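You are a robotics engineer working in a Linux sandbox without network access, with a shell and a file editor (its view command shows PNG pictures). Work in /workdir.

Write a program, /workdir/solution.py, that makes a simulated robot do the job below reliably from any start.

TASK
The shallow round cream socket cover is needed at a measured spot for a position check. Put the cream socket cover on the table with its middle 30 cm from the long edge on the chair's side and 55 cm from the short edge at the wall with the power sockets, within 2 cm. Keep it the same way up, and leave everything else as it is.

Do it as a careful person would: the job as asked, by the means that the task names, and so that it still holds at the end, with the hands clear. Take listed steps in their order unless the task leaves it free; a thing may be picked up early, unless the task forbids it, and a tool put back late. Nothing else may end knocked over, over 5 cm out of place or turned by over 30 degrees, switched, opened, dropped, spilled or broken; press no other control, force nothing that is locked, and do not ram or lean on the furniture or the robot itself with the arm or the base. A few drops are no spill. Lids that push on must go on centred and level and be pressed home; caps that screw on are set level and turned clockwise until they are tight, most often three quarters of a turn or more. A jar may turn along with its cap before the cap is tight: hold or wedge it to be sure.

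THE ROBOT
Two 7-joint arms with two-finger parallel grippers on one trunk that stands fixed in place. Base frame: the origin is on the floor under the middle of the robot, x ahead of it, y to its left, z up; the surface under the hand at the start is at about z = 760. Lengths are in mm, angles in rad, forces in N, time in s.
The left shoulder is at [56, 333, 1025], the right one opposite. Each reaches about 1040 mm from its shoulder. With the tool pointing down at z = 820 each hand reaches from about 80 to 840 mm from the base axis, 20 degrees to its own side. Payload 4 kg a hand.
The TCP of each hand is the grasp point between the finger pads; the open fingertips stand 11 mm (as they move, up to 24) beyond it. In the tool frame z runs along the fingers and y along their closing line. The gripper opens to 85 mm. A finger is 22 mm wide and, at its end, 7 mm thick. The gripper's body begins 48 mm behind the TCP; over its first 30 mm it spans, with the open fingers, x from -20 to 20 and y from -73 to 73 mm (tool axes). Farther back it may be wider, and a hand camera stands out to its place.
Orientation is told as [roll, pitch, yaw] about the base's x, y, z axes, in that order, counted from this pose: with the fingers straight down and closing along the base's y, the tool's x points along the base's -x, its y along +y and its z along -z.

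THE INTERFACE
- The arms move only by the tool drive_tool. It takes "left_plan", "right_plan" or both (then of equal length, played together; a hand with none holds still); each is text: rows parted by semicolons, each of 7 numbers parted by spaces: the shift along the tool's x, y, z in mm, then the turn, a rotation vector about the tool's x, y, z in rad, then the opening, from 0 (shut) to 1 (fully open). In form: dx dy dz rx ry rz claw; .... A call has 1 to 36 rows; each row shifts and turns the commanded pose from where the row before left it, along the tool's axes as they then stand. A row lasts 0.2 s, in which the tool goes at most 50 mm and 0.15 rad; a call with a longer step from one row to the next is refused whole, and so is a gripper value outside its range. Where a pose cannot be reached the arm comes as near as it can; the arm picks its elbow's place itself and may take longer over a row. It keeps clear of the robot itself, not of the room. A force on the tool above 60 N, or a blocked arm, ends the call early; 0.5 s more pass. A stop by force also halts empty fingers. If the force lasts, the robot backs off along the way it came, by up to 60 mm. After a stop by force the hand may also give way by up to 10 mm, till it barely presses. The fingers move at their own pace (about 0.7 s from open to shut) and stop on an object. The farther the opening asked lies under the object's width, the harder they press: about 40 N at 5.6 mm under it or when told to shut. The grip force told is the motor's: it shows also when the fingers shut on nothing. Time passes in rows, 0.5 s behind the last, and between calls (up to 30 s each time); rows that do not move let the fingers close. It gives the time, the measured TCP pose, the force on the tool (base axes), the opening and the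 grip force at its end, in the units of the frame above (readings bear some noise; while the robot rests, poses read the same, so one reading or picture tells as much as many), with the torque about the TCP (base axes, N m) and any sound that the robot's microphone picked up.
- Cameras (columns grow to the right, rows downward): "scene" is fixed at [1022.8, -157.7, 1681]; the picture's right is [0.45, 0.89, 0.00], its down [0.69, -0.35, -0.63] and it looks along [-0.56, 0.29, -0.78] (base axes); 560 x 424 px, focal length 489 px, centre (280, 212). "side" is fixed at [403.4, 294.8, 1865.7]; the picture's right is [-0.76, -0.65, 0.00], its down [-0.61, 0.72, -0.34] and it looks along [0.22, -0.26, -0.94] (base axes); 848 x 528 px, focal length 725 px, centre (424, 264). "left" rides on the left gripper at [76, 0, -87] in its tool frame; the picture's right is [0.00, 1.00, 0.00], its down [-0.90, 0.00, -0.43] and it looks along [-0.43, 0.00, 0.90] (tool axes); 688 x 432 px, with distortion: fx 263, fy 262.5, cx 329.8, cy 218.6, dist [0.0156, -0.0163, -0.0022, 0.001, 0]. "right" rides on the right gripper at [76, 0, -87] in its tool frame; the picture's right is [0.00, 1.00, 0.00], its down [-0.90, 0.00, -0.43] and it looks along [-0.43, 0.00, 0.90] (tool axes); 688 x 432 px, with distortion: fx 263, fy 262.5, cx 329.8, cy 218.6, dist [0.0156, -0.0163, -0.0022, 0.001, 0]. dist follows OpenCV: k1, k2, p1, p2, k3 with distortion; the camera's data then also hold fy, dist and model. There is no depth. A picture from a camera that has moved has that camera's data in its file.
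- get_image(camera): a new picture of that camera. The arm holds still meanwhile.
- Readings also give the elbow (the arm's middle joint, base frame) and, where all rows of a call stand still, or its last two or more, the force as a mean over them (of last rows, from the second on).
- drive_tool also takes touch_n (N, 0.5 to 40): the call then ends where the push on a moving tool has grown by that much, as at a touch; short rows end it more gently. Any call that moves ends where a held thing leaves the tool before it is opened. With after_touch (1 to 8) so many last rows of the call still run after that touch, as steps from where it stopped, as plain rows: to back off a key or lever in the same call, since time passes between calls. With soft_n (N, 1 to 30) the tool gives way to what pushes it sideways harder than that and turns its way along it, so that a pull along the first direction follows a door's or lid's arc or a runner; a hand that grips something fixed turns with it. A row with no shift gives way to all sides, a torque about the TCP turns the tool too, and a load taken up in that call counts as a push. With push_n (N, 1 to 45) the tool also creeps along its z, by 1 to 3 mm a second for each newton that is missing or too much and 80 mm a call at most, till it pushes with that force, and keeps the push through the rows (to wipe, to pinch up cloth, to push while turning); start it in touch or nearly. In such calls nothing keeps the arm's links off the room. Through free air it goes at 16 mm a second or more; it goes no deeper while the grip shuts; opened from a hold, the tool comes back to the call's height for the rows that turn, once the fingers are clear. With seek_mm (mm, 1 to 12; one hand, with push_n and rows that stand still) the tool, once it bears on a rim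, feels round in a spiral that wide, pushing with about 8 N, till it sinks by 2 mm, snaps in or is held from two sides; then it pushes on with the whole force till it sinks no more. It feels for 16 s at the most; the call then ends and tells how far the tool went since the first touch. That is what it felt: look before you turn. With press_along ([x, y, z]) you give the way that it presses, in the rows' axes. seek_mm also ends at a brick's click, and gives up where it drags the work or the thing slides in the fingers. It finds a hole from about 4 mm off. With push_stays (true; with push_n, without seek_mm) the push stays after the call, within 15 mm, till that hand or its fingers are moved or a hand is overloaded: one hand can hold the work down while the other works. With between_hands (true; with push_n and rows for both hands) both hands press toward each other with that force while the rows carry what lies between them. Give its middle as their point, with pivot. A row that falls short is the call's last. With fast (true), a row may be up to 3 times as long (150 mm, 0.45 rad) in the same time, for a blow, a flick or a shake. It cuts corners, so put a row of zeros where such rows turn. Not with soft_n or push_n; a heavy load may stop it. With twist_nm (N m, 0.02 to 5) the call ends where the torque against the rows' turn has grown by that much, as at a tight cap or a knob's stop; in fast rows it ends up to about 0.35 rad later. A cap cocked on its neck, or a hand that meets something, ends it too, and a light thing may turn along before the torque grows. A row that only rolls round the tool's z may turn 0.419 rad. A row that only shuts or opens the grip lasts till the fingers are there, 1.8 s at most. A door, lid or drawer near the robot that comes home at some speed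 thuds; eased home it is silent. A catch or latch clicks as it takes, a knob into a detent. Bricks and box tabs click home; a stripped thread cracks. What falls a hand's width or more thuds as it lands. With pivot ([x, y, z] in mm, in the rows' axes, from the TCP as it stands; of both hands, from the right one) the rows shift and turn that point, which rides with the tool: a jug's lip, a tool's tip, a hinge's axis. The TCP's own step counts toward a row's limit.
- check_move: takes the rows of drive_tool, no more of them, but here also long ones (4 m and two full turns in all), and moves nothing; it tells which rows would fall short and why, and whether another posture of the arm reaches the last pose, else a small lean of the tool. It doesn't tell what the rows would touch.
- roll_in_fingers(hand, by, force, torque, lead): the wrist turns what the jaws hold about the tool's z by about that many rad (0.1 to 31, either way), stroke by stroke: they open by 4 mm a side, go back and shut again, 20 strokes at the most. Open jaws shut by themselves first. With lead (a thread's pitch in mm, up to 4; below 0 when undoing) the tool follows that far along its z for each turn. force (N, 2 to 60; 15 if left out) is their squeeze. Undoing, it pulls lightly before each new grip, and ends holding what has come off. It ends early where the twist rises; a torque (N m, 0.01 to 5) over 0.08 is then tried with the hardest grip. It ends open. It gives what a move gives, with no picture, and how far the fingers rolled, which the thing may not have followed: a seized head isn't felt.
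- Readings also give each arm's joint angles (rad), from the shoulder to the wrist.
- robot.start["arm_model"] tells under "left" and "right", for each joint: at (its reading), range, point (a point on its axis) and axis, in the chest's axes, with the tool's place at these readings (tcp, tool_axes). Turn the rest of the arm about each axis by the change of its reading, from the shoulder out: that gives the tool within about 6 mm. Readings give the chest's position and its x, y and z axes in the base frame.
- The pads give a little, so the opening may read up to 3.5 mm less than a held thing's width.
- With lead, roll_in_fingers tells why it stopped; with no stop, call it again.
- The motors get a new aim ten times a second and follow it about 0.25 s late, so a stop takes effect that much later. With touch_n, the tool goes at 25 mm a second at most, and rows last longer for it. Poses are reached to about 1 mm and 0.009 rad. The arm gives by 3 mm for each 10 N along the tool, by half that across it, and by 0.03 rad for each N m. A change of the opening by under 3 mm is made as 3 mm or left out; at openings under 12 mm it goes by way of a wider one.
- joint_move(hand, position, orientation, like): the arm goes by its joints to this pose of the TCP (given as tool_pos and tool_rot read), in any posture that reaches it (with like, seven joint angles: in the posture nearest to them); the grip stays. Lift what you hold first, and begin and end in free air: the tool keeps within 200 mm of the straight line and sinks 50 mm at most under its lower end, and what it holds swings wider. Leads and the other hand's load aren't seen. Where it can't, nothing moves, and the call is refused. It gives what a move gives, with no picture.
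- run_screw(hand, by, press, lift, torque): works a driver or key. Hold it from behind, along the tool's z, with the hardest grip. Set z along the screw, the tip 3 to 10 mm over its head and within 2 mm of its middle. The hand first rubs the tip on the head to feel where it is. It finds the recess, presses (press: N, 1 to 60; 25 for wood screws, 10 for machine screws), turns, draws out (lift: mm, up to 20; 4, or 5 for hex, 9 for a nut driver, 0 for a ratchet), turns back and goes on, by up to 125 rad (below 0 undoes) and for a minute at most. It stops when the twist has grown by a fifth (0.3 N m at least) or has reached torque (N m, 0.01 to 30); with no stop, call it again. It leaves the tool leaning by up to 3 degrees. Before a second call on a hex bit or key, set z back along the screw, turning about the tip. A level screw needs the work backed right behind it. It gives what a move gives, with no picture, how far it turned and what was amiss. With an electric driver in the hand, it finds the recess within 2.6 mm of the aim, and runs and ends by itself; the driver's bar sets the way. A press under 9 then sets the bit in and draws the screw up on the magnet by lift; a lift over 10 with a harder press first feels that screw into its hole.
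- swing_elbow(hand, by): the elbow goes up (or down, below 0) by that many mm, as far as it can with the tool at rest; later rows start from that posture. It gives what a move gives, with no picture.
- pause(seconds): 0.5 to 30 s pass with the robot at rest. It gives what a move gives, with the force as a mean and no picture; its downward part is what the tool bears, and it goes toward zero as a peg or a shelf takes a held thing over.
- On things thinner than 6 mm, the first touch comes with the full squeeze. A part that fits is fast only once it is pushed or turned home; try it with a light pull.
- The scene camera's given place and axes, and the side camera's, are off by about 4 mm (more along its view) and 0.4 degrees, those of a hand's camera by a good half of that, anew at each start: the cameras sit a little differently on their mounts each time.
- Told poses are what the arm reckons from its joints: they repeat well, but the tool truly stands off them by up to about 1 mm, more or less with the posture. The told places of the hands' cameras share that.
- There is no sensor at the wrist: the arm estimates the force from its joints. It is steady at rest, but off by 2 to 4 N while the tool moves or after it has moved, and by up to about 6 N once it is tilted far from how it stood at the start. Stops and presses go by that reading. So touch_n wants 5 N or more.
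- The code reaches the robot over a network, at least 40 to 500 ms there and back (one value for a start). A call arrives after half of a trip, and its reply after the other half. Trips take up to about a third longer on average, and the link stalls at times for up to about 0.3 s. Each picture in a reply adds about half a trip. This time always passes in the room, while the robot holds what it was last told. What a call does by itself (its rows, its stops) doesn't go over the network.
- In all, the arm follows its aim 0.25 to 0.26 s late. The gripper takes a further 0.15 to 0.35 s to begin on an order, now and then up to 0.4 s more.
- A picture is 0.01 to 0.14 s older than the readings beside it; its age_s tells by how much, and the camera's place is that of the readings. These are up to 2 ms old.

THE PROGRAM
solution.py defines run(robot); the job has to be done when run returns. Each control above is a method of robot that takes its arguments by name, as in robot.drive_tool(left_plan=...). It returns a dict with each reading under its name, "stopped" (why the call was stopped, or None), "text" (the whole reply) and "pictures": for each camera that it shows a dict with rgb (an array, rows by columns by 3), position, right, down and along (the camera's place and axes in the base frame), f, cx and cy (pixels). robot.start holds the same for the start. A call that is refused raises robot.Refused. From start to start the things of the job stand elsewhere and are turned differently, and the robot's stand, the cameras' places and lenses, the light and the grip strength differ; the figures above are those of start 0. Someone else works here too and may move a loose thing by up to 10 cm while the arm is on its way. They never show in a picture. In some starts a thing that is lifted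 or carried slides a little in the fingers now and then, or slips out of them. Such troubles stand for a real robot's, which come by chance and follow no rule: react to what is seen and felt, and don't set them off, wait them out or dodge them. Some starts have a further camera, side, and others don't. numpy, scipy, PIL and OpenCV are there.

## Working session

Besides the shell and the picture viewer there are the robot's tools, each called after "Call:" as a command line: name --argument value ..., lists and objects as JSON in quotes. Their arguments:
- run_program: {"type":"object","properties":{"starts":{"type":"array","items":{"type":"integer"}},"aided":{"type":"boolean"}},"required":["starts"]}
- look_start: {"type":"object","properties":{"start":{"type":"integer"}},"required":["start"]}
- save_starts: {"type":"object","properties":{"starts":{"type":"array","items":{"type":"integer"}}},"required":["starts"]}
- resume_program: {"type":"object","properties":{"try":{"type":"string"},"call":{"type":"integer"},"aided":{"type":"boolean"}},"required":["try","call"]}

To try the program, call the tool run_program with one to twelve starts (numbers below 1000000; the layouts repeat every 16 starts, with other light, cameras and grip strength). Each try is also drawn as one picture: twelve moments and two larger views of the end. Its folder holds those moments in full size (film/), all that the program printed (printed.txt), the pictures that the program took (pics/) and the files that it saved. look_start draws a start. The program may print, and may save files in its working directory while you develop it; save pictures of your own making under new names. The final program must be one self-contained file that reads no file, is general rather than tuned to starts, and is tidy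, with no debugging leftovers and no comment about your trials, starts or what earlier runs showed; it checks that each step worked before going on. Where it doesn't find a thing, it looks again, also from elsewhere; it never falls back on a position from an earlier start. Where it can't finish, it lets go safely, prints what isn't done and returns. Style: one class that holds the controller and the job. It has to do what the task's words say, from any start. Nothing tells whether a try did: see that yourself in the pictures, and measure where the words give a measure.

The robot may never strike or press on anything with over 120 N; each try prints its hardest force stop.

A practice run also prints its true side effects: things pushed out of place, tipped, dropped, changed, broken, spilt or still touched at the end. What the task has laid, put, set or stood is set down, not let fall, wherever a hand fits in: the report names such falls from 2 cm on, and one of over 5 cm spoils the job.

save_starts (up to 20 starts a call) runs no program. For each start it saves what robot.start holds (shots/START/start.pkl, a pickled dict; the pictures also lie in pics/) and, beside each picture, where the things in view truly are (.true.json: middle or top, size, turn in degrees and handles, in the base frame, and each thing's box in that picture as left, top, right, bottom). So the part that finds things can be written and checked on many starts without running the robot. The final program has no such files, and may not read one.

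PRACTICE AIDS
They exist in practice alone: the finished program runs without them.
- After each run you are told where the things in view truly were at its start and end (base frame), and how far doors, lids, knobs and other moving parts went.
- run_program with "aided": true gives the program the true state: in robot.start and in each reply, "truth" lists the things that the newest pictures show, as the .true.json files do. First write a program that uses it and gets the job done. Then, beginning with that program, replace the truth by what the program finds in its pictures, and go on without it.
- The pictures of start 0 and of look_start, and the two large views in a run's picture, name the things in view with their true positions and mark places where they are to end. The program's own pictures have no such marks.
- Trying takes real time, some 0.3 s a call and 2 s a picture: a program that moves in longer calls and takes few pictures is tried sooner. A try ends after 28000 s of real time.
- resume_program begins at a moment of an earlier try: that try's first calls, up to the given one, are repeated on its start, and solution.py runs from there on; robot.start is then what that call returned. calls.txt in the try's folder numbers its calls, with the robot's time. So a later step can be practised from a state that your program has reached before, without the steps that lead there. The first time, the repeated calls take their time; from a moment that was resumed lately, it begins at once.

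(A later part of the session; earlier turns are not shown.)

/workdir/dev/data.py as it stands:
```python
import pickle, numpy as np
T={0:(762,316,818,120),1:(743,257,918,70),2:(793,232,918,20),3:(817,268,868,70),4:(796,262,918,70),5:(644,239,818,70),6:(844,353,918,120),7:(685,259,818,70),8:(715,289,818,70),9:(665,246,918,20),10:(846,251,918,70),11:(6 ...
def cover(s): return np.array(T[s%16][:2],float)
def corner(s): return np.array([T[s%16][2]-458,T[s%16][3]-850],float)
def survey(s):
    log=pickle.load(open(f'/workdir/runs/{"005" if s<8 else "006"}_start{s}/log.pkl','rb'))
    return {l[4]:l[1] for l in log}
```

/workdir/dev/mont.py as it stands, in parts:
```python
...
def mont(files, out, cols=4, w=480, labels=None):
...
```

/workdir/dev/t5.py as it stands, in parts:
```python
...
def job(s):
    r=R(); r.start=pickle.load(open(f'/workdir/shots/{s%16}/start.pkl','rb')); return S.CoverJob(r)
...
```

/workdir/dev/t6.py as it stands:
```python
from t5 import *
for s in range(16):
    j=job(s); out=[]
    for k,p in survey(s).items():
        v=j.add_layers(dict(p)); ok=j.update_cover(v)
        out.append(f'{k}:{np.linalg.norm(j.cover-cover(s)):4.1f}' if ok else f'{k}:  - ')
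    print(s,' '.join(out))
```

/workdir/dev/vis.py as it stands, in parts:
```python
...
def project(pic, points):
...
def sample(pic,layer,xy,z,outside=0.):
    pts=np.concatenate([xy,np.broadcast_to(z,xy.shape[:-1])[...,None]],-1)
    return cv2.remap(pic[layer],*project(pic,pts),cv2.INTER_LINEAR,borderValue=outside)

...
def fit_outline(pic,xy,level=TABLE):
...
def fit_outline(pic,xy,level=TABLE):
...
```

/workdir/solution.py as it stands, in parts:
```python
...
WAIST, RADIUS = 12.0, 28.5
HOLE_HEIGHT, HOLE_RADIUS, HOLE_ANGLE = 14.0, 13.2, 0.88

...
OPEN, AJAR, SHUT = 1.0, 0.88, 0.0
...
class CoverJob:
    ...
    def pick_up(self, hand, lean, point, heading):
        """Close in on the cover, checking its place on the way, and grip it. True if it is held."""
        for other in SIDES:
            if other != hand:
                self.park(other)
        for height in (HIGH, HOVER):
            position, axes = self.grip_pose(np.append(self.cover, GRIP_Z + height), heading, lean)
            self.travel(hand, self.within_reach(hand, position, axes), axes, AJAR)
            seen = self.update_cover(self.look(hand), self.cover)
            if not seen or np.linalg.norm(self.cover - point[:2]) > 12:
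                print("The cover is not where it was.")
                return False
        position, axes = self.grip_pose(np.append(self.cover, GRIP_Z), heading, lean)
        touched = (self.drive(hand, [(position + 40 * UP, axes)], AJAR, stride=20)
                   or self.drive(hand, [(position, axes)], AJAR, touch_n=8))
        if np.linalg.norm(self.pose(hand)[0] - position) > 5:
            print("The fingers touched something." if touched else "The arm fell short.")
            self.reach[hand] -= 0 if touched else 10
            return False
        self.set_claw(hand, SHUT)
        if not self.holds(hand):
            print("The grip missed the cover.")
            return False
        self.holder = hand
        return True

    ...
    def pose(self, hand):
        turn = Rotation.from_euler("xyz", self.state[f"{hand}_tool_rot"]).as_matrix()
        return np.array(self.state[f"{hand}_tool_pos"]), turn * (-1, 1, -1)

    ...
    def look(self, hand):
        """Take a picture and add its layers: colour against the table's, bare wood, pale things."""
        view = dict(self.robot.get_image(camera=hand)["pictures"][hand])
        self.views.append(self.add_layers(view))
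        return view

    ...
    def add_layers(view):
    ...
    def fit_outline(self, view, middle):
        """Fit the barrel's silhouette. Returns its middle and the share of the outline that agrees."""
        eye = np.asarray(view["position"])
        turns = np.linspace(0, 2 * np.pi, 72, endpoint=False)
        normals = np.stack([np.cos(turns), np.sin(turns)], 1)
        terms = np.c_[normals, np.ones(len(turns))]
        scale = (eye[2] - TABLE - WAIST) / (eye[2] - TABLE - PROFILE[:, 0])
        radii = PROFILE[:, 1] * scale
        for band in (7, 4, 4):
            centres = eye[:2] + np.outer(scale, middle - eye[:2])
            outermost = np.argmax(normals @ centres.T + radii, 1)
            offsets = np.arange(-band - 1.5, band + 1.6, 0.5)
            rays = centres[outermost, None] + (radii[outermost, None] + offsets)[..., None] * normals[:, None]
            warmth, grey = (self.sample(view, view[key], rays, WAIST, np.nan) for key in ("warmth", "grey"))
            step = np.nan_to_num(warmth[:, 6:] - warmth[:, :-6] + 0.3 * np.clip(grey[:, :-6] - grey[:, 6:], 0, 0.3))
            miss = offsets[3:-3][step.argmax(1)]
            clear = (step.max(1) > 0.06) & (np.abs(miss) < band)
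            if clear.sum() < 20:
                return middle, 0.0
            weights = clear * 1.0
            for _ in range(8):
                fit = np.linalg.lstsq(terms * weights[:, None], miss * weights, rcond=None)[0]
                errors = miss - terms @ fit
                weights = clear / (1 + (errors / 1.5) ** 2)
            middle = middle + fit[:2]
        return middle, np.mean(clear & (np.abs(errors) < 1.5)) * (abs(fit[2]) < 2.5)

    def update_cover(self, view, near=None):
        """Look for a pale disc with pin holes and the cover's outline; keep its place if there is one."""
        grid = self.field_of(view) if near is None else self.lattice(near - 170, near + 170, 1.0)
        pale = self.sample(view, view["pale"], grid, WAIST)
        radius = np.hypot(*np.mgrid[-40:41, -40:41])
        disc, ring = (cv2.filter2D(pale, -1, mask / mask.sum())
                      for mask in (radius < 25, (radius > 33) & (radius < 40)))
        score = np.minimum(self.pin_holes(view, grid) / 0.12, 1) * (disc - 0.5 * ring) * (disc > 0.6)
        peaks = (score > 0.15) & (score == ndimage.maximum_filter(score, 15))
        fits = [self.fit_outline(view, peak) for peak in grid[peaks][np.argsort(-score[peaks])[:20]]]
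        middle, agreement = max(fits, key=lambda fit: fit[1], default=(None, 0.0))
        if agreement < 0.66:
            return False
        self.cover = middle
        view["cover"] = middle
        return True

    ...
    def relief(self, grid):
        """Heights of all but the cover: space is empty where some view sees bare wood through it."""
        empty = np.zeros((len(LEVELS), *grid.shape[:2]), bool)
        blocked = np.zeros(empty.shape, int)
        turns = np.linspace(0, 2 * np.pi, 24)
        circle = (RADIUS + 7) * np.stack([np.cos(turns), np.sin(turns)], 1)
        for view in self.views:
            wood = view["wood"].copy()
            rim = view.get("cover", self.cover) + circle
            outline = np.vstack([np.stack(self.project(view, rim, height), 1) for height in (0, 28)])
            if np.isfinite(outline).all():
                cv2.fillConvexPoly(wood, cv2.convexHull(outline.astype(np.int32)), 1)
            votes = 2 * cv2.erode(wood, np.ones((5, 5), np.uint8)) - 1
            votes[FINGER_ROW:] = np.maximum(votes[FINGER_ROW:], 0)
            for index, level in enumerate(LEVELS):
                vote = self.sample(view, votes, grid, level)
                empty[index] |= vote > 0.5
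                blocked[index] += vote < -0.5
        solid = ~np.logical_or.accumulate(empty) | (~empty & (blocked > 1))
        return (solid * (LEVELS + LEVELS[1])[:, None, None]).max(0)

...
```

View /workdir/dev/o.png

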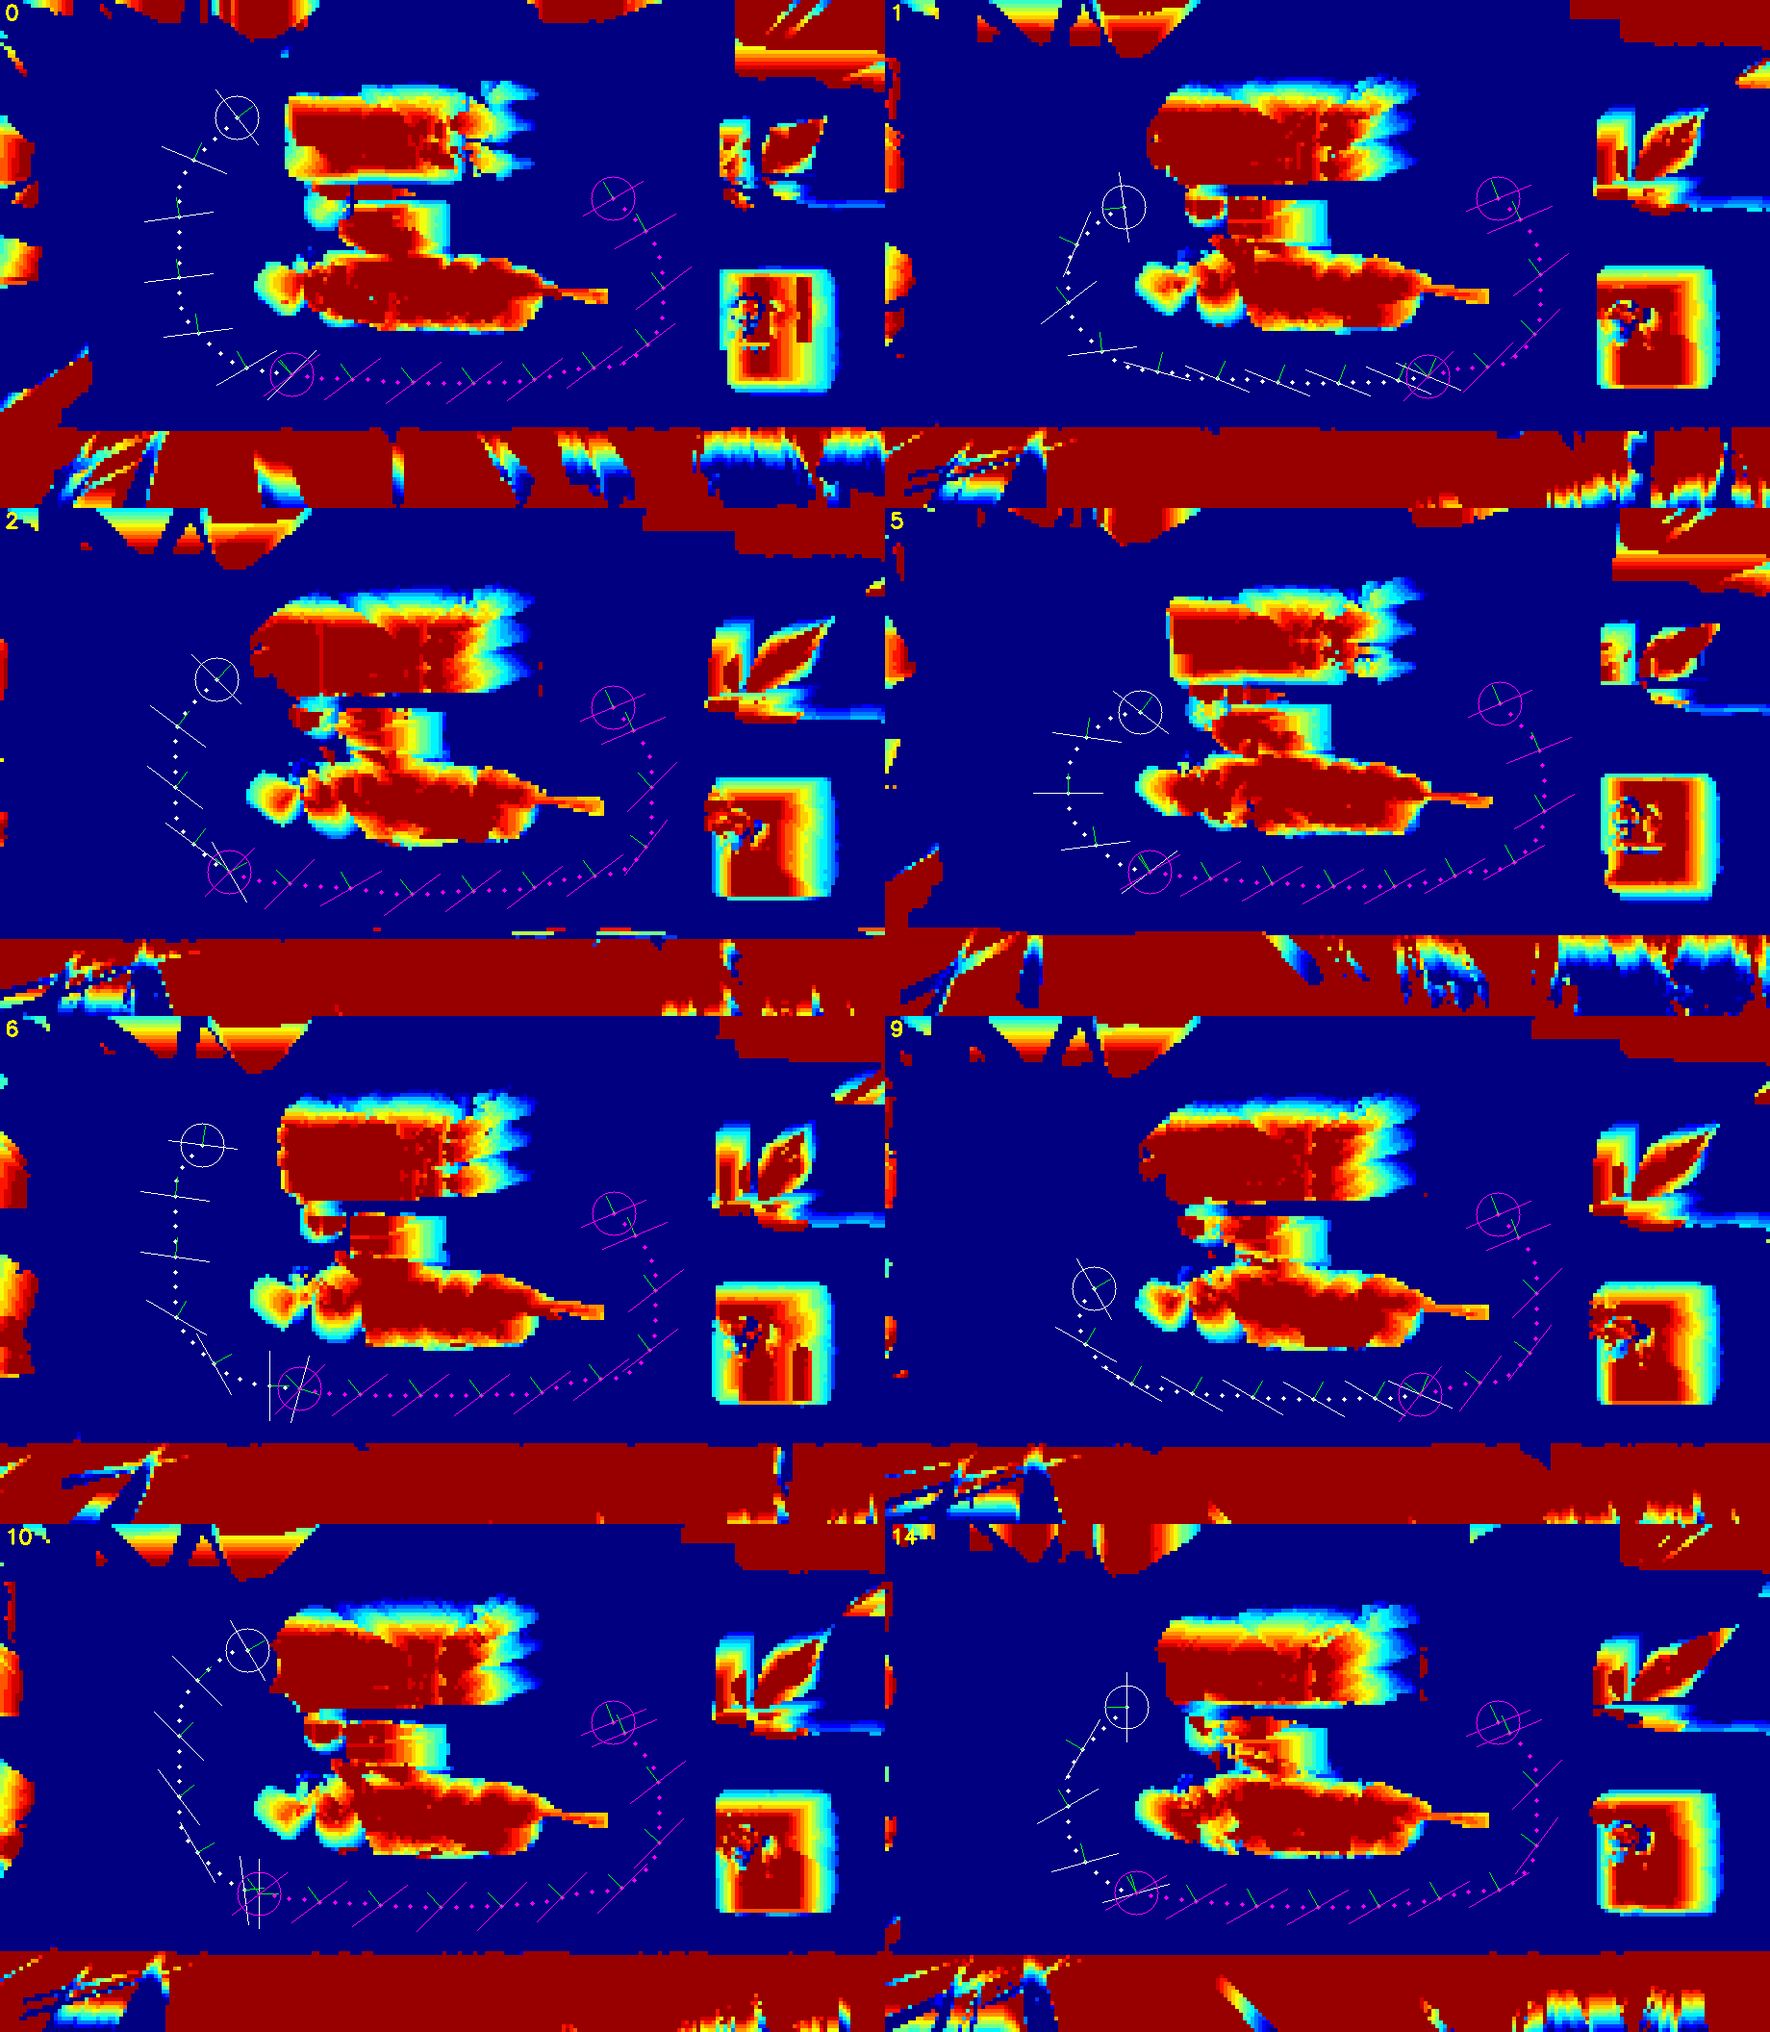

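```bash
cd /workdir/dev && cat > t7.py <<'E'
from t5 import *
ims=[]
for s,k in ((15,'R4'),(9,'R4'),(6,'L0'),(7,'L3')):
    j=job(s); v=j.add_layers(dict(survey(s)[k])); ok=j.update_cover(v); c=j.cover if ok else cover(s)
    print(s,k,ok,c,c-corner(s))
    im=v['rgb'][...,::-1].copy(); u=j.project(v,c[None],12); cv2.circle(im,(int(u[0][0]),int(u[1][0])),40,(0,255,0),1); ims.append(im)
mont(ims,'o.png',cols=2,w=688)
E
python3 t7.py
```

```text
15 R4 True [652.23994603 207.99582942] [292.23994603 937.99582942]
9 R4 True [670.94771703 258.37781203] [ 210.94771703 1088.37781203]
6 L0 False [844. 353.] [ 384. 1083.]
7 L3 False [685. 259.] [ 325. 1039.]
```

View /workdir/dev/o.png

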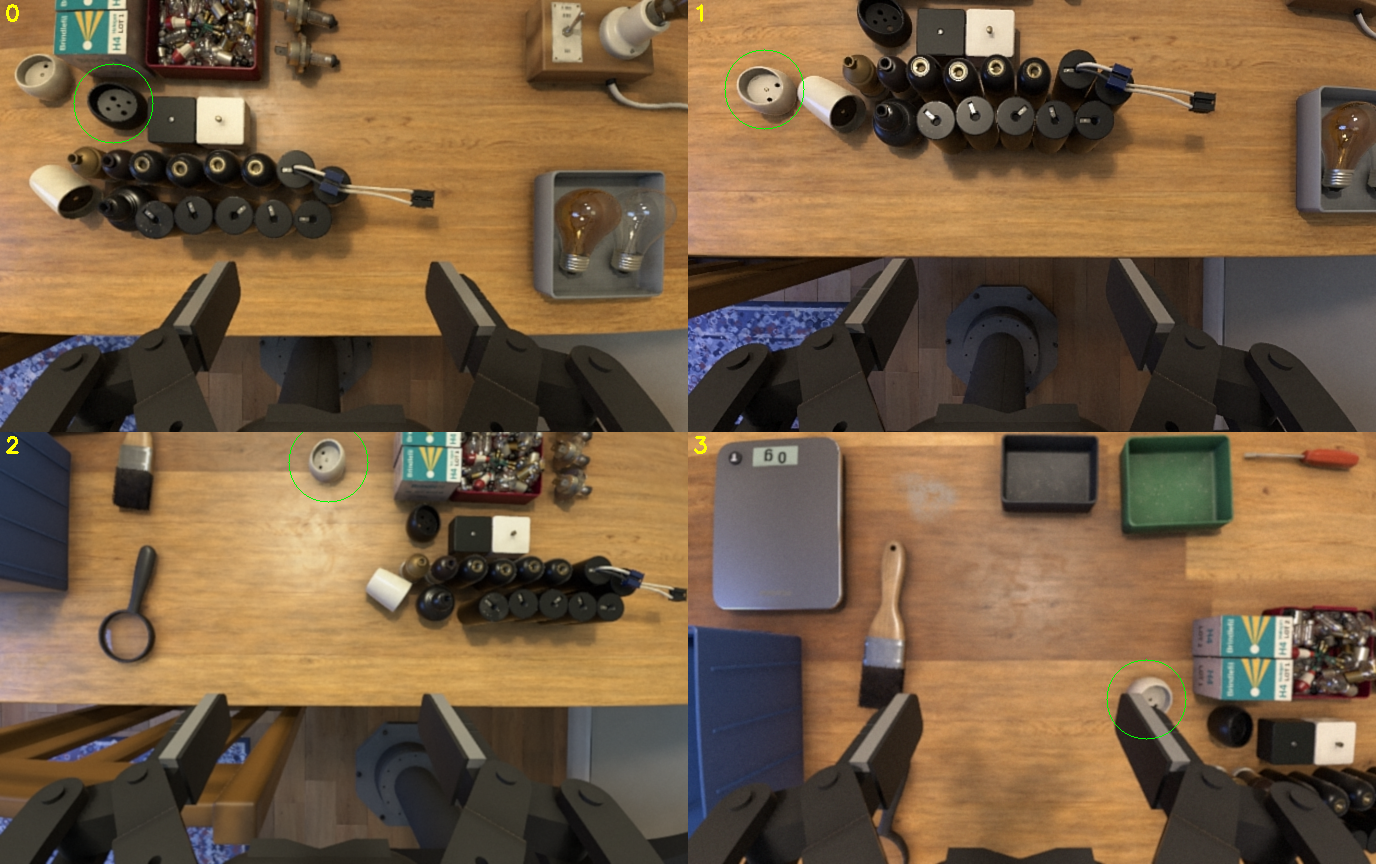

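```bash
cd /workdir/dev && cat > t8.py <<'E'
from t5 import *
turns=np.linspace(0,2*np.pi,48); circ=np.stack([np.cos(turns),np.sin(turns)],1)
T=[];B=[]
def rim(j,v,m):
    ring=m+np.array([21,23,25.])[:,None,None]*circ
    return [j.sample(v,v['pale'],ring,h).mean() for h in (15,20,24)]
def sets():
    for s in range(16):
        for k,p in survey(s).items(): yield s,k,p,cover(s)
    log=pickle.load(open('../runs/004_start0/log.pkl','rb'))
    for i,l in enumerate(log):
        if l[4] in('high','hover','around','left','left high','gripped','down'):
            yield 0,f'{i}{l[4]}',l[1],np.array((762,316) if i<15 else (422,1) if i<35 else (661,-180),float)
np.set_printoptions(precision=2,suppress=True,linewidth=150)
for s,k,p,c in sets():
    j=job(s); v=j.add_layers(dict(p))
    ok=j.update_cover(v,c)
    if ok and np.linalg.norm(j.cover-c)<15: T.append([j.fit_outline(v,j.cover)[1],*rim(j,v,j.cover)])
    if k[0] not in 'LR': print(k,ok,ok and (j.cover-c,np.array(T[-1])))
    for d in ((0,0),(5,5),(-5,5),(5,-5),(-5,-5)):
        m,a=j.fit_outline(v,corner(s)+(288,930)+d)
        if a>.4: B.append([a,*rim(j,v,m)])
print(len(T),np.percentile(T,[0,2,10,50],axis=0)); print(len(B),np.percentile(B,[50,90,98,100],axis=0))
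E
python3 t8.py
```

```text
11high True (array([ 0.2 , -0.74]), array([0.93, 1.  , 1.  , 0.99]))
12hover True (array([-0.28, -0.45]), array([0.92, 0.92, 0.93, 0.94]))
13around True (array([-1.26,  0.45]), array([0.92, 0.76, 0.8 , 0.77]))
14gripped True (array([-1.17, -0.4 ]), array([0.75, 0.76, 0.8 , 0.74]))
17down True (array([-0.19, -0.54]), array([0.81, 0.92, 0.89, 0.86]))
18left True (array([ 0.86, -0.14]), array([1.  , 0.98, 0.98, 0.98]))
19left high True (array([1.3 , 0.04]), array([1.  , 1.  , 1.  , 0.99]))
20high False False
21hover True (array([ 1.03, -0.44]), array([1.  , 0.96, 0.97, 0.98]))
22around True (array([0.16, 0.07]), array([1.  , 0.92, 0.98, 0.95]))
23gripped True (array([ 0.32, -1.95]), array([0.81, 0.79, 0.83, 0.84]))
26down True (array([ 1.48, -1.1 ]), array([0.83, 0.95, 0.95, 0.87]))
27left True (array([ 2.57, -1.04]), array([1.  , 0.99, 0.99, 0.99]))
28left high True (array([ 3.06, -0.45]), array([1.  , 0.99, 0.99, 0.98]))
29high True (array([2.27, 0.15]), array([1.  , 1.  , 1.  , 0.97]))
30hover True (array([ 2.22, -0.31]), array([1.  , 1.  , 0.99, 0.89]))
31around True (array([ 2.75, -0.94]), array([0.93, 1.  , 0.97, 0.76]))
32gripped True (array([3.11, 2.55]), array([0.85, 0.98, 0.91, 0.72]))
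35down True (array([2.69, 1.68]), array([0.76, 0.9 , 0.88, 0.71]))
36left True (array([2.68, 2.01]), array([1.  , 0.99, 0.98, 0.88]))
37left high True (array([2.75, 2.61]), array([1.  , 1.  , 0.99, 0.96]))
99 [[0.65 0.76 0.8  0.71]
 [0.69 0.79 0.82 0.74]
 [0.75 0.92 0.95 0.84]
 [0.88 0.99 0.99 0.94]]
279 [[0.47 0.   0.01 0.01]
 [0.61 0.33 0.31 0.32]
 [0.7  0.46 0.52 0.44]
 [0.76 0.5  0.55 0.45]]
```

```bash
cd /workdir && cp solution.py dev/core.py && python3 - <<'E'
p='/workdir/dev/core.py'; s=open(p).read()
s=s.replace('''        middle, agreement = max(fits, key=lambda fit: fit[1], default=(None, 0.0))
''','''        cream = [fit for fit in fits
                 if self.sample(view, view["pale"], fit[0] + RIM_RADII[:, None, None] * CIRCLE, 20).mean() > 0.68]
        middle, agreement = max(cream, key=lambda fit: fit[1], default=(None, 0.0))
''')
s=s.replace('''HOLE_HEIGHT, HOLE_RADIUS''','''RIM_RADII = np.array([21.0, 23.0, 25.0])
CIRCLE = np.array([(np.cos(turn), np.sin(turn)) for turn in np.radians(np.arange(0, 360, 5))])
HOLE_HEIGHT, HOLE_RADIUS''',1)
s=s.replace('''        turns = np.linspace(0, 2 * np.pi, 72, endpoint=False)
        normals = np.stack([np.cos(turns), np.sin(turns)], 1)
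        terms = np.c_[normals, np.ones(len(turns))]
''','''        terms = np.c_[CIRCLE, np.ones(len(CIRCLE))]
''').replace("np.argmax(normals @ centres.T","np.argmax(CIRCLE @ centres.T").replace("* normals[:, None]\n","* CIRCLE[:, None]\n")
s=s.replace('''        turns = np.linspace(0, 2 * np.pi, 24)
        circle = (RADIUS + 7) * np.stack([np.cos(turns), np.sin(turns)], 1)
''','').replace('self.cover) + circle','self.cover) + (RADIUS + 7) * CIRCLE')
s=s.replace('''        self.set_claw(hand, SHUT)
''','''        aimed = self.cover
        if self.update_cover(self.look(hand), aimed) and np.linalg.norm(self.cover - aimed) > 6:
            print("The cover is not between the fingers.")
            return False
        self.set_claw(hand, SHUT)
''')
open(p,'w').write(s)
E
cat > dev/tail.py <<'E'


import pickle
class Dev(CoverJob):
    def note(self,hand,what):
        s=self.state
        print(f"   [{s['clock']}] {hand} {what} pos",s[hand+'_tool_pos'],'w',s[hand+'_gripper_width'],'F',s[hand+'_wrist_force'],'q',np.round(s[hand+'_joint angles'],2).tolist(),'elbow',np.round(s[hand+'_elbow']).tolist(),s['stopped'] or '',s.get('sound') or '')
    def drive(self,hand,poses,claw,stride=45.,**k):
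        r=super().drive(hand,poses,claw,stride,**k)
        p,A=self.pose(hand); e=p-poses[-1][0]
        self.note(hand,f"drive{k or ''} err {e.round(1)} {np.degrees(Rotation.from_matrix(A.T@poses[-1][1]).magnitude()):.1f}deg"); return r
    def set_claw(self,hand,claw):
        super().set_claw(hand,claw); self.note(hand,f'claw {claw}')
    def update_cover(self,view,near=None):
        ok=super().update_cover(view,near); print('   view',len(self.views),ok and (self.cover.round(1),round(self.fit_outline(view,self.cover)[1],2))); return ok
    def plan_leg(self):
        r=super().plan_leg(); self.legs.append((len(self.views),self.cover,r)); print('   lean',np.degrees(r[1]),'headings',np.degrees([h for p,h in r[2]][::3]).round(),'top',max(p[2] for p,h in r[2])); return r
def run(robot):
    j=Dev(robot); j.legs=[]
    try: j.run()
    finally:
        keep=('rgb','position','right','down','along','f','fy','cx','cy','dist','cover')
        pickle.dump(dict(views=[{k:v[k] for k in keep if k in v} for v in j.views],legs=j.legs,corner=j.corner,goal=j.goal,normals=j.normals),open('log.pkl','wb'))
E
cat dev/core.py dev/tail.py > solution.py && cd dev && python3 t6.py | tail -3
```

```text
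13 R0:  -  L0: 2.8 R1:  -  R2:  -  R3:  -  R4:  -  L1: 3.5 L2: 3.0 L3:  -  L4: 4.7 L5: 3.7
14 R0:  -  L0: 4.5 R1:  -  R2:  -  R3:  -  R4:  -  L1:  -  L2: 3.6 L3: 2.9 L4: 2.3 L5: 2.1
15 R0:  -  L0: 2.0 R1:  -  R2:  -  R3:  -  R4:  -  L1: 3.6 L2: 2.6 L3:  -  L4:  -  L5: 3.1
```

Call:
run_program --starts '[16,17,22,26]'

```text
start 16: the program ran to its end; ended at 115 s after 66 calls; force stops 0; side effects: none; picture: runs/007_start16/film.png
truly, at the start (base frame, mm): 
truly, at the end (base frame, mm): socket cover middle [659.0, -178.0, 775.0], turned 127.0 degrees; oak table top [818.0, 120.0, 760.0], turned 0.0 degrees; amber light bulb middle [492.0, -352.0, 787.0], turned 90.0 degrees; clear light bulb middle [492.0, -418.0, 787.0], turned 90.0 degrees; blackened light bulb middle [725.0, -403.0, 856.0], turned 90.0 degrees; ceiling canopy middle [545.0, 260.0, 782.0], turned 146.0 degrees; brass lamp holder cap middle [575.0, 218.0, 804.0], turned 35.0 degrees; spare bulb tray middle [490.0, -385.0, 775.0], turned 0.0 degrees; bell lamp holder cap middle [523.0, 183.0, 804.0], turned 50.0 degrees; brown lamp holder cap middle [572.0, 178.0, 805.0], turned -160.0 degrees; black connector middle [532.0, -152.0, 817.0], turned to -0.0 degrees (shut -70.0, open 70.0); brass lamp holder middle [575.0, 218.0, 780.0], turned 35.0 degrees; bell lamp holder middle [523.0, 183.0, 780.0], turned 50.0 degrees; domed lamp holder cap middle [568.0, 141.0, 806.0], turned 12.0 degrees; test lamp switch middle [730.0, -333.0, 804.0], turned to -22.0 degrees (shut -22.0, open 22.0); brown lamp holder middle [572.0, 178.0, 780.0], turned -160.0 degrees
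truly, parts that move: black connector turns from -70 (shut) to 70 (open) degrees: -0 at the start, -0 to -0 on the way, -0 at the end; test lamp switch turns from -22 (shut) to 22 (open) degrees: -22 at the start, -22 to -22 on the way, -22 at the end; lot one bulb carton flap turns from 0 (shut) to 170 (open) degrees: 0 at the start, 0 to 0 on the way, 0 at the end; lot two bulb carton flap turns from 0 (shut) to 170 (open) degrees: 0 at the start, 0 to 0 on the way, 0 at the end; black connector lead second wire bend turns from -70 (shut) to 70 (open) degrees: -0 at the start, -0 to -0 on the way, -0 at the end; blue connector turns from -70 (shut) to 70 (open) degrees: -0 at the start, -0 to -0 on the way, -0 at the end; black connector lead first wire bend turns from -70 (shut) to 70 (open) degrees: -0 at the start, -0 to -0 on the way, -0 at the end; blue connector lead first wire bend turns from -70 (shut) to 70 (open) degrees: -0 at the start, -0 to -0 on the way, -0 at the end
1] right drive err [-0.2  0.6 -0.7] 0.0deg pos [426.3, 241.1, 824.8] w 75.2 F [0.6, 0.0, -0.3] q [1.03, 1.1, 0.09, 0.74, -0.08, 1.31, -0.44] elbow [259.0, -12.0, 1216.0]  
   [90.5] right drive{'touch_n': 8} err [-0.3 -0.2 -0.1] 0.0deg pos [426.2, 240.3, 785.4] w 75.2 F [0.9, 0.5, 0.2] q [1.03, 1.14, 0.09, 0.78, -0.08, 1.23, -0.44] elbow [262.0, -6.0, 1201.0]  
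   view 19 False
   [93.0] right claw 0.0 pos [426.3, 240.1, 786.1] w 56.4 F [0.8, 0.5, 0.2] q [1.03, 1.14, 0.09, 0.78, -0.09, 1.23, -0.44] elbow [262.0, -6.0, 1202.0]  
   [94.2] right drive err [ 0.6  0.2 -0.2] 0.0deg pos [426.9, 240.3, 815.3] w 56.4 F [0.5, 0.6, -0.8] q [1.02, 1.11, 0.09, 0.75, -0.08, 1.29, -0.44] elbow [260.0, -11.0, 1213.0]  
   [101.9] right drive err [-0.4  1.  -0.2] 0.1deg pos [656.5, -178.4, 815.3] w 56.4 F [0.7, -0.8, -0.1] q [0.28, 0.94, 0.08, 1.13, -0.07, 1.08, 0.32] elbow [387.0, -241.0, 1274.0]  
   [102.9] right drive err [ 0.4 -0.8  0.2] 0.2deg pos [657.3, -180.2, 800.7] w 56.4 F [0.0, 0.1, -1.6] q [0.28, 0.95, 0.07, 1.14, -0.07, 1.04, 0.32] elbow [392.0, -242.0, 1268.0]  
   [104.6] right drive{'touch_n': 6} err [-0.7  0.2  3.3] 0.0deg pos [656.2, -179.2, 785.8] w 56.4 F [1.0, -0.5, 1.3] q [0.28, 0.97, 0.07, 1.16, -0.07, 1.01, 0.32] elbow [396.0, -240.0, 1262.0] stopped in row 1 (right hand): the force on the tool changed by as much as was asked; the commanded pose now lies on the row's line, as far along as the tool got 
   [106.0] right claw 0.88 pos [656.2, -179.2, 785.8] w 75.2 F [0.8, -0.3, 0.7] q [0.28, 0.97, 0.07, 1.16, -0.07, 1.01, 0.32] elbow [396.0, -240.0, 1262.0]  
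   [107.1] right drive err [0.2 0.1 0.5] 0.0deg pos [656.4, -179.1, 864.0] w 75.2 F [0.0, 0.5, 0.2] q [0.28, 0.88, 0.07, 1.08, -0.06, 1.18, 0.32] elbow [373.0, -247.0, 1293.0]  
   view 20 (array([ 656. , -178.8]), np.float64(1.0))
   [109.7] right drive err [ 0.3  1.2 -1.5] 0.0deg pos [656.7, -177.9, 982.0] w 75.2 F [0.2, 1.0, 0.5] q [0.27, 0.8, 0.07, 0.85, -0.05, 1.49, 0.3] elbow [352.0, -254.0, 1318.0]  
   [112.5] right drive err [0.5 0.5 0.2] 0.3deg pos [565.4, -178.9, 1010.2] w 85.1 F [0.4, 0.7, -1.7] q [0.62, 0.3, 0.31, 1.74, 0.09, 0.71, -0.4] elbow [164.0, -262.0, 1427.0]  
   view 21 (array([ 655.7, -176.3]), np.float64(0.94))
   [115.0] right drive err [-0.8 -0.8  0.7] 0.3deg pos [519.2, -350.8, 1080.7] w 85.1 F [0.8, 1.7, -1.5] q [0.3, 0.06, 0.38, 1.79, -0.07, 0.87, 0.11] elbow [86.0, -328.0, 1445.0]  
Done: the cover stands 299 mm from the long edge and 551 mm from the short edge.

start 17: the program ran to its end; ended at 110 s after 77 calls; force stops 0; side effects: none; picture: runs/007_start17/film.png
truly, at the start (base frame, mm): 
truly, at the end (base frame, mm): socket cover middle [760.0, -225.0, 775.0], turned -157.0 degrees; oak table top [918.0, 70.0, 760.0], turned 0.0 degrees; amber light bulb middle [592.0, -402.0, 787.0], turned 90.0 degrees; black connector middle [632.0, -202.0, 817.0], turned to -0.0 degrees (shut -70.0, open 70.0); clear light bulb middle [592.0, -468.0, 787.0], turned 90.0 degrees; spare bulb tray middle [590.0, -435.0, 775.0], turned 0.0 degrees; black connector lead second wire bend middle [639.0, -155.0, 824.0], turned to -0.0 degrees (shut -70.0, open 70.0); ceiling canopy middle [645.0, 210.0, 782.0], turned 146.0 degrees; black connector lead first wire bend middle [643.0, -122.0, 826.0], turned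 to -0.0 degrees (shut -70.0, open 70.0); bell lamp holder cap middle [623.0, 133.0, 804.0], turned 50.0 degrees; brass lamp holder cap middle [675.0, 168.0, 804.0], turned 35.0 degrees; blue connector middle [647.0, -107.0, 836.0], turned to -0.0 degrees (shut -70.0, open 70.0); brass lamp holder middle [675.0, 168.0, 780.0], turned 35.0 degrees; brown lamp holder cap middle [672.0, 128.0, 805.0], turned -160.0 degrees; bell lamp holder middle [623.0, 133.0, 780.0], turned 50.0 degrees; blackened light bulb middle [825.0, -453.0, 856.0], turned 90.0 degrees
truly, parts that move: black connector turns from -70 (shut) to 70 (open) degrees: -0 at the start, -0 to -0 on the way, -0 at the end; black connector lead second wire bend turns from -70 (shut) to 70 (open) degrees: -0 at the start, -0 to -0 on the way, -0 at the end; black connector lead first wire bend turns from -70 (shut) to 70 (open) degrees: -0 at the start, -0 to -0 on the way, -0 at the end; blue connector turns from -70 (shut) to 70 (open) degrees: -0 at the start, -0 to -0 on the way, -0 at the end; test lamp switch turns from -22 (shut) to 22 (open) degrees: -22 at the start, -22 to -22 on the way, -22 at the end; lot one bulb carton flap turns from 0 (shut) to 170 (open) degrees: 0 at the start, 0 to 0 on the way, 0 at the end; lot two bulb carton flap turns from 0 (shut) to 170 (open) degrees: 0 at the start, 0 to 0 on the way, 0 at the end; blue connector lead first wire bend turns from -70 (shut) to 70 (open) degrees: -0 at the start, -0 to -0 on the way, -0 at the end
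 825.4] w 75.2 F [1.5, 0.4, 0.9] q [0.15, 0.62, -0.15, 1.82, 0.08, 0.54, 0.2] elbow [302.0, -300.0, 1368.0]  
   [92.3] right drive{'touch_n': 8} err [-0.3 -0.1 -0.4] 0.5deg pos [538.2, -194.2, 785.2] w 75.2 F [0.1, -0.3, -2.3] q [0.15, 0.7, -0.14, 1.85, 0.09, 0.43, 0.2] elbow [327.0, -296.0, 1348.0]  
   view 22 (array([ 539.6, -194.3]), np.float64(0.89))
   [94.5] right claw 0.0 pos [538.2, -193.9, 787.3] w 55.1 F [-1.2, -0.9, 0.0] q [0.14, 0.69, -0.15, 1.85, 0.09, 0.43, 0.21] elbow [326.0, -298.0, 1349.0]  
   [95.6] right drive err [ 0.3 -0.1 -1.3] 0.1deg pos [538.5, -194.0, 814.3] w 54.3 F [0.9, -0.6, -1.0] q [0.13, 0.64, -0.16, 1.83, 0.08, 0.5, 0.21] elbow [309.0, -302.0, 1363.0]  
   [99.2] right drive err [-0.6  0.2 -2.3] 0.3deg pos [757.4, -228.6, 813.3] w 54.3 F [2.1, -2.5, -0.9] q [0.08, 1.05, -0.11, 0.92, 0.07, 1.02, 0.23] elbow [423.0, -306.0, 1236.0]  
   [100.1] right drive err [ 0.5 -0.3  0.8] 0.2deg pos [758.5, -229.1, 801.4] w 54.3 F [2.6, -0.1, -2.2] q [0.08, 1.06, -0.12, 0.93, 0.06, 0.98, 0.24] elbow [426.0, -308.0, 1232.0]  
   [101.8] right drive{'touch_n': 6} err [ 0.2 -0.2  6.5] 0.4deg pos [758.2, -229.0, 789.1] w 54.3 F [3.5, -1.8, -1.3] q [0.07, 1.07, -0.12, 0.95, 0.06, 0.95, 0.24] elbow [428.0, -309.0, 1227.0] stopped in row 1 (right hand): the force on the tool changed by as much as was asked; the commanded pose now lies on the row's line, as far along as the tool got 
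   [103.2] right claw 0.88 pos [758.2, -228.9, 789.0] w 74.9 F [0.7, 0.2, -1.8] q [0.08, 1.08, -0.12, 0.94, 0.07, 0.96, 0.24] elbow [429.0, -307.0, 1226.0]  
   [104.4] right drive err [-0.8 -0.3 -0.2] 0.1deg pos [757.4, -229.2, 863.3] w 74.9 F [1.6, 1.3, -1.3] q [0.08, 0.99, -0.12, 0.87, 0.06, 1.12, 0.24] elbow [411.0, -308.0, 1255.0]  
   view 23 (array([ 759. , -226.6]), np.float64(1.0))
   [106.0] right drive err [ 0.   0.  -0.7] 0.1deg pos [757.4, -229.2, 982.8] w 74.5 F [0.7, -0.6, -1.2] q [0.09, 0.94, -0.12, 0.59, 0.05, 1.44, 0.24] elbow [399.0, -305.0, 1273.0]  
   [107.5] right drive err [ 0.1 -0.3  1.1] 0.5deg pos [666.8, -228.8, 1011.1] w 85.1 F [-0.4, 0.7, -0.7] q [0.22, 0.47, 0.02, 1.46, 0.1, 0.78, -0.26] elbow [247.0, -295.0, 1400.0]  
   view 24 (array([ 758.3, -225.6]), np.float64(0.96))
   [109.6] right drive err [-0.2  1.5  0.9] 0.3deg pos [519.8, -348.5, 1080.9] w 85.1 F [-0.8, -0.5, 1.2] q [-0.04, 0.06, 0.02, 1.78, -0.03, 0.86, 0.07] elbow [86.0, -336.0, 1445.0]  
Done: the cover stands 300 mm from the long edge and 552 mm from the short edge.

start 22: the program ran to its end; ended at 101 s after 66 calls; force stops 0; side effects: none; picture: runs/007_start22/film.png
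truly, at the start (base frame, mm): 
truly, at the end (base frame, mm): 
truly, parts that move: test lamp switch turns from -22 (shut) to 22 (open) degrees: -22 at the start, -22 to -22 on the way, -22 at the end; lot one bulb carton flap turns from 0 (shut) to 170 (open) degrees: 0 at the start, 0 to 0 on the way, 0 at the end; lot two bulb carton flap turns from 0 (shut) to 170 (open) degrees: 0 at the start, 0 to 0 on the way, 0 at the end; black connector turns from -70 (shut) to 70 (open) degrees: -0 at the start, -0 to -0 on the way, -0 at the end; black connector lead second wire bend turns from -70 (shut) to 70 (open) degrees: -0 at the start, -0 to -0 on the way, -0 at the end; black connector lead first wire bend turns from -70 (shut) to 70 (open) degrees: -0 at the start, -0 to -0 on the way, -0 at the end; blue connector turns from -70 (shut) to 70 (open) degrees: -0 at the start, -0 to -0 on the way, -0 at the end; blue connector lead first wire bend turns from -70 (shut) to 70 (open) degrees: -0 at the start, -0 to -0 on the way, -0 at the end
g pos [531.7, 238.0, 823.3] w 75.2 F [1.6, -1.0, 0.8] q [0.83, 1.15, -0.18, 0.66, 0.2, 1.18, -0.16] elbow [322.0, -50.0, 1199.0]  
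   [79.1] right drive{'touch_n': 8} err [ 0.2  0.5 -0.3] 0.4deg pos [533.6, 239.1, 785.3] w 75.2 F [-0.4, -2.0, 1.9] q [0.83, 1.18, -0.18, 0.7, 0.2, 1.09, -0.17] elbow [327.0, -47.0, 1184.0]  
   view 19 (array([533.8, 239.6]), np.float64(0.78))
   [81.1] right claw 0.0 pos [533.6, 239.2, 786.3] w 56.7 F [-0.2, -2.4, 1.5] q [0.83, 1.18, -0.18, 0.7, 0.2, 1.09, -0.18] elbow [327.0, -46.0, 1185.0]  
   [82.2] right drive err [ 0.   0.  -0.4] 0.2deg pos [533.6, 239.2, 815.2] w 56.7 F [1.6, -0.3, -0.3] q [0.83, 1.15, -0.18, 0.68, 0.2, 1.14, -0.17] elbow [323.0, -50.0, 1197.0]  
   [90.5] right drive err [ 0.8 -0.1 -0.5] 0.4deg pos [758.2, -182.9, 815.1] w 56.1 F [1.3, -1.5, -0.6] q [0.12, 1.06, -0.18, 0.88, 0.15, 1.03, 0.13] elbow [425.0, -290.0, 1230.0]  
   [91.3] right drive err [-0.1 -0.3  0.3] 0.2deg pos [757.3, -183.1, 800.9] w 56.1 F [0.6, -1.4, 0.1] q [0.12, 1.09, -0.18, 0.88, 0.15, 1.02, 0.13] elbow [429.0, -290.0, 1222.0]  
   [92.8] right drive{'touch_n': 6} err [ 0.2 -0.2  3.2] 0.0deg pos [757.6, -183.0, 785.8] w 56.1 F [1.2, -1.5, 3.0] q [0.12, 1.1, -0.18, 0.89, 0.15, 0.99, 0.12] elbow [433.0, -289.0, 1215.0] stopped in row 1 (right hand): the force on the tool changed by as much as was asked; the commanded pose now lies on the row's line, as far along as the tool got 
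   [94.0] right claw 0.88 pos [757.5, -183.0, 785.7] w 74.8 F [0.8, -1.4, 2.2] q [0.12, 1.1, -0.18, 0.89, 0.15, 0.99, 0.12] elbow [433.0, -289.0, 1215.0]  
   [95.0] right drive err [-0.2  0.2  0.8] 0.0deg pos [757.3, -182.8, 864.3] w 74.8 F [0.5, -1.4, 1.5] q [0.13, 1.02, -0.18, 0.81, 0.14, 1.15, 0.13] elbow [416.0, -290.0, 1246.0]  
   view 20 (array([ 761.3, -184.1]), np.float64(1.0))
   [96.4] right drive err [0.8 0.3 0.5] 0.1deg pos [757.4, -182.6, 984.0] w 74.8 F [1.0, -0.9, 2.5] q [0.15, 0.98, -0.18, 0.51, 0.12, 1.48, 0.15] elbow [405.0, -284.0, 1261.0]  
   [98.7] right drive err [-0.  -0.1 -0.4] 0.3deg pos [666.1, -182.7, 1009.6] w 84.8 F [1.0, -0.7, 1.1] q [0.27, 0.5, -0.04, 1.41, 0.19, 0.83, -0.4] elbow [256.0, -281.0, 1394.0]  
   view 21 (array([ 759.1, -185.3]), np.float64(0.99))
   [100.6] right drive err [-0.7  0.7  0.8] 0.3deg pos [519.3, -349.3, 1080.8] w 84.8 F [-0.1, -0.3, 0.2] q [-0.09, 0.06, -0.03, 1.78, -0.03, 0.87, 0.07] elbow [85.0, -338.0, 1445.0]  
Done: the cover stands 303 mm from the long edge and 548 mm from the short edge.

start 26: the program ran to its end; ended at 105 s after 66 calls; force stops 0; side effects: none; picture: runs/007_start26/film.png
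truly, at the start (base frame, mm): 
truly, at the end (base frame, mm): socket cover middle [758.0, -224.0, 775.0], turned -95.0 degrees; oak table top [918.0, 70.0, 760.0], turned 0.0 degrees; amber light bulb middle [592.0, -402.0, 787.0], turned 90.0 degrees; black connector middle [632.0, -202.0, 817.0], turned to -0.0 degrees (shut -70.0, open 70.0); clear light bulb middle [592.0, -468.0, 787.0], turned 90.0 degrees; spare bulb tray middle [590.0, -435.0, 775.0], turned 0.0 degrees; black connector lead second wire bend middle [639.0, -155.0, 824.0], turned to -0.0 degrees (shut -70.0, open 70.0); ceiling canopy middle [645.0, 210.0, 782.0], turned 146.0 degrees; black connector lead first wire bend middle [643.0, -122.0, 826.0], turned to -0.0 degrees (shut -70.0, open 70.0); brass lamp holder cap middle [675.0, 168.0, 804.0], turned 35.0 degrees; bell lamp holder cap middle [623.0, 133.0, 804.0], turned 50.0 degrees; blue connector middle [647.0, -107.0, 836.0], turned to -0.0 degrees (shut -70.0, open 70.0); brass lamp holder middle [675.0, 168.0, 780.0], turned 35.0 degrees; brown lamp holder cap middle [672.0, 128.0, 805.0], turned -160.0 degrees; bell lamp holder middle [623.0, 133.0, 780.0], turned 50.0 degrees; blackened light bulb middle [825.0, -453.0, 856.0], turned 90.0 degrees
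truly, parts that move: black connector turns from -70 (shut) to 70 (open) degrees: -0 at the start, -0 to -0 on the way, -0 at the end; black connector lead second wire bend turns from -70 (shut) to 70 (open) degrees: -0 at the start, -0 to -0 on the way, -0 at the end; black connector lead first wire bend turns from -70 (shut) to 70 (open) degrees: -0 at the start, -0 to -0 on the way, -0 at the end; blue connector turns from -70 (shut) to 70 (open) degrees: -0 at the start, -0 to -0 on the way, -0 at the end; test lamp switch turns from -22 (shut) to 22 (open) degrees: -22 at the start, -22 to -22 on the way, -22 at the end; lot one bulb carton flap turns from 0 (shut) to 170 (open) degrees: 0 at the start, 0 to 0 on the way, 0 at the end; lot two bulb carton flap turns from 0 (shut) to 170 (open) degrees: 0 at the start, 0 to 0 on the way, 0 at the end; blue connector lead first wire bend turns from -70 (shut) to 70 (open) degrees: -0 at the start, -0 to -0 on the way, -0 at the end
.1, 227.6, 825.6] w 75.2 F [2.7, 1.3, -0.3] q [0.76, 1.13, -0.36, 0.74, 0.37, 1.14, -0.24] elbow [338.0, -72.0, 1208.0]  
   [82.9] right drive{'touch_n': 8} err [-0.3 -0.6  0. ] 0.6deg pos [531.4, 227.1, 785.6] w 75.2 F [1.6, -0.4, -0.3] q [0.76, 1.16, -0.34, 0.8, 0.39, 1.05, -0.25] elbow [342.0, -68.0, 1195.0]  
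   view 19 (array([533. , 228.9]), np.float64(0.99))
   [85.1] right claw 0.0 pos [531.6, 227.3, 786.6] w 55.5 F [2.0, -0.9, 1.9] q [0.76, 1.16, -0.35, 0.8, 0.38, 1.05, -0.25] elbow [343.0, -69.0, 1195.0]  
   [86.2] right drive err [-0.2  0.7 -1.2] 0.5deg pos [531.4, 228.0, 814.4] w 55.2 F [2.1, 0.3, -1.7] q [0.77, 1.14, -0.35, 0.75, 0.37, 1.12, -0.24] elbow [338.0, -70.0, 1204.0]  
   [94.3] right drive err [-0.9 -0.1  0.1] 0.4deg pos [756.6, -224.5, 815.7] w 54.5 F [1.7, -0.7, -0.7] q [-0.01, 1.06, -0.38, 0.93, 0.34, 1.02, 0.09] elbow [427.0, -340.0, 1231.0]  
   [95.5] right drive err [-0.1  0.2 -1. ] 0.3deg pos [757.4, -224.2, 799.6] w 54.5 F [-0.8, -0.3, 0.1] q [-0.01, 1.09, -0.37, 0.92, 0.34, 1.01, 0.09] elbow [432.0, -339.0, 1221.0]  
   [97.2] right drive{'touch_n': 6} err [-0.2  0.3  7.3] 0.4deg pos [757.3, -224.1, 789.9] w 54.5 F [1.0, 0.5, 0.9] q [-0.01, 1.1, -0.37, 0.93, 0.34, 0.99, 0.09] elbow [434.0, -339.0, 1218.0] stopped in row 1 (right hand): the force on the tool changed by as much as was asked; the commanded pose now lies on the row's line, as far along as the tool got 
   [98.5] right claw 0.88 pos [757.3, -224.1, 789.8] w 75.6 F [0.9, 0.6, 0.4] q [-0.01, 1.1, -0.37, 0.93, 0.34, 0.99, 0.09] elbow [434.0, -339.0, 1217.0]  
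   [99.6] right drive err [ 0.1 -0.8  0.1] 0.1deg pos [757.4, -224.9, 863.6] w 75.6 F [-0.4, 1.1, -4.0] q [-0.01, 1.02, -0.38, 0.86, 0.31, 1.14, 0.11] elbow [417.0, -338.0, 1247.0]  
   view 20 (array([ 757.4, -221.5]), np.float64(1.0))
   [101.2] right drive err [0.9 0.7 0.2] 0.1deg pos [758.3, -224.2, 983.7] w 75.6 F [-0.5, 0.0, -2.2] q [0.04, 0.96, -0.38, 0.57, 0.28, 1.46, 0.16] elbow [405.0, -324.0, 1266.0]  
   [102.9] right drive err [ 0.2 -1.1  0.1] 0.2deg pos [666.4, -225.2, 1010.1] w 85.2 F [2.9, 1.9, -1.7] q [0.04, 0.49, -0.28, 1.44, 0.33, 0.82, -0.44] elbow [258.0, -329.0, 1396.0]  
   view 21 (array([ 756.8, -221.3]), np.float64(0.81))
   [105.1] right drive err [-0.5  1.   1.4] 0.4deg pos [519.5, -349.0, 1081.4] w 85.2 F [1.4, 1.0, -2.2] q [-0.36, 0.08, -0.32, 1.76, 0.02, 0.87, 0.03] elbow [86.0, -346.0, 1445.0]  
Done: the cover stands 299 mm from the long edge and 553 mm from the short edge.
```

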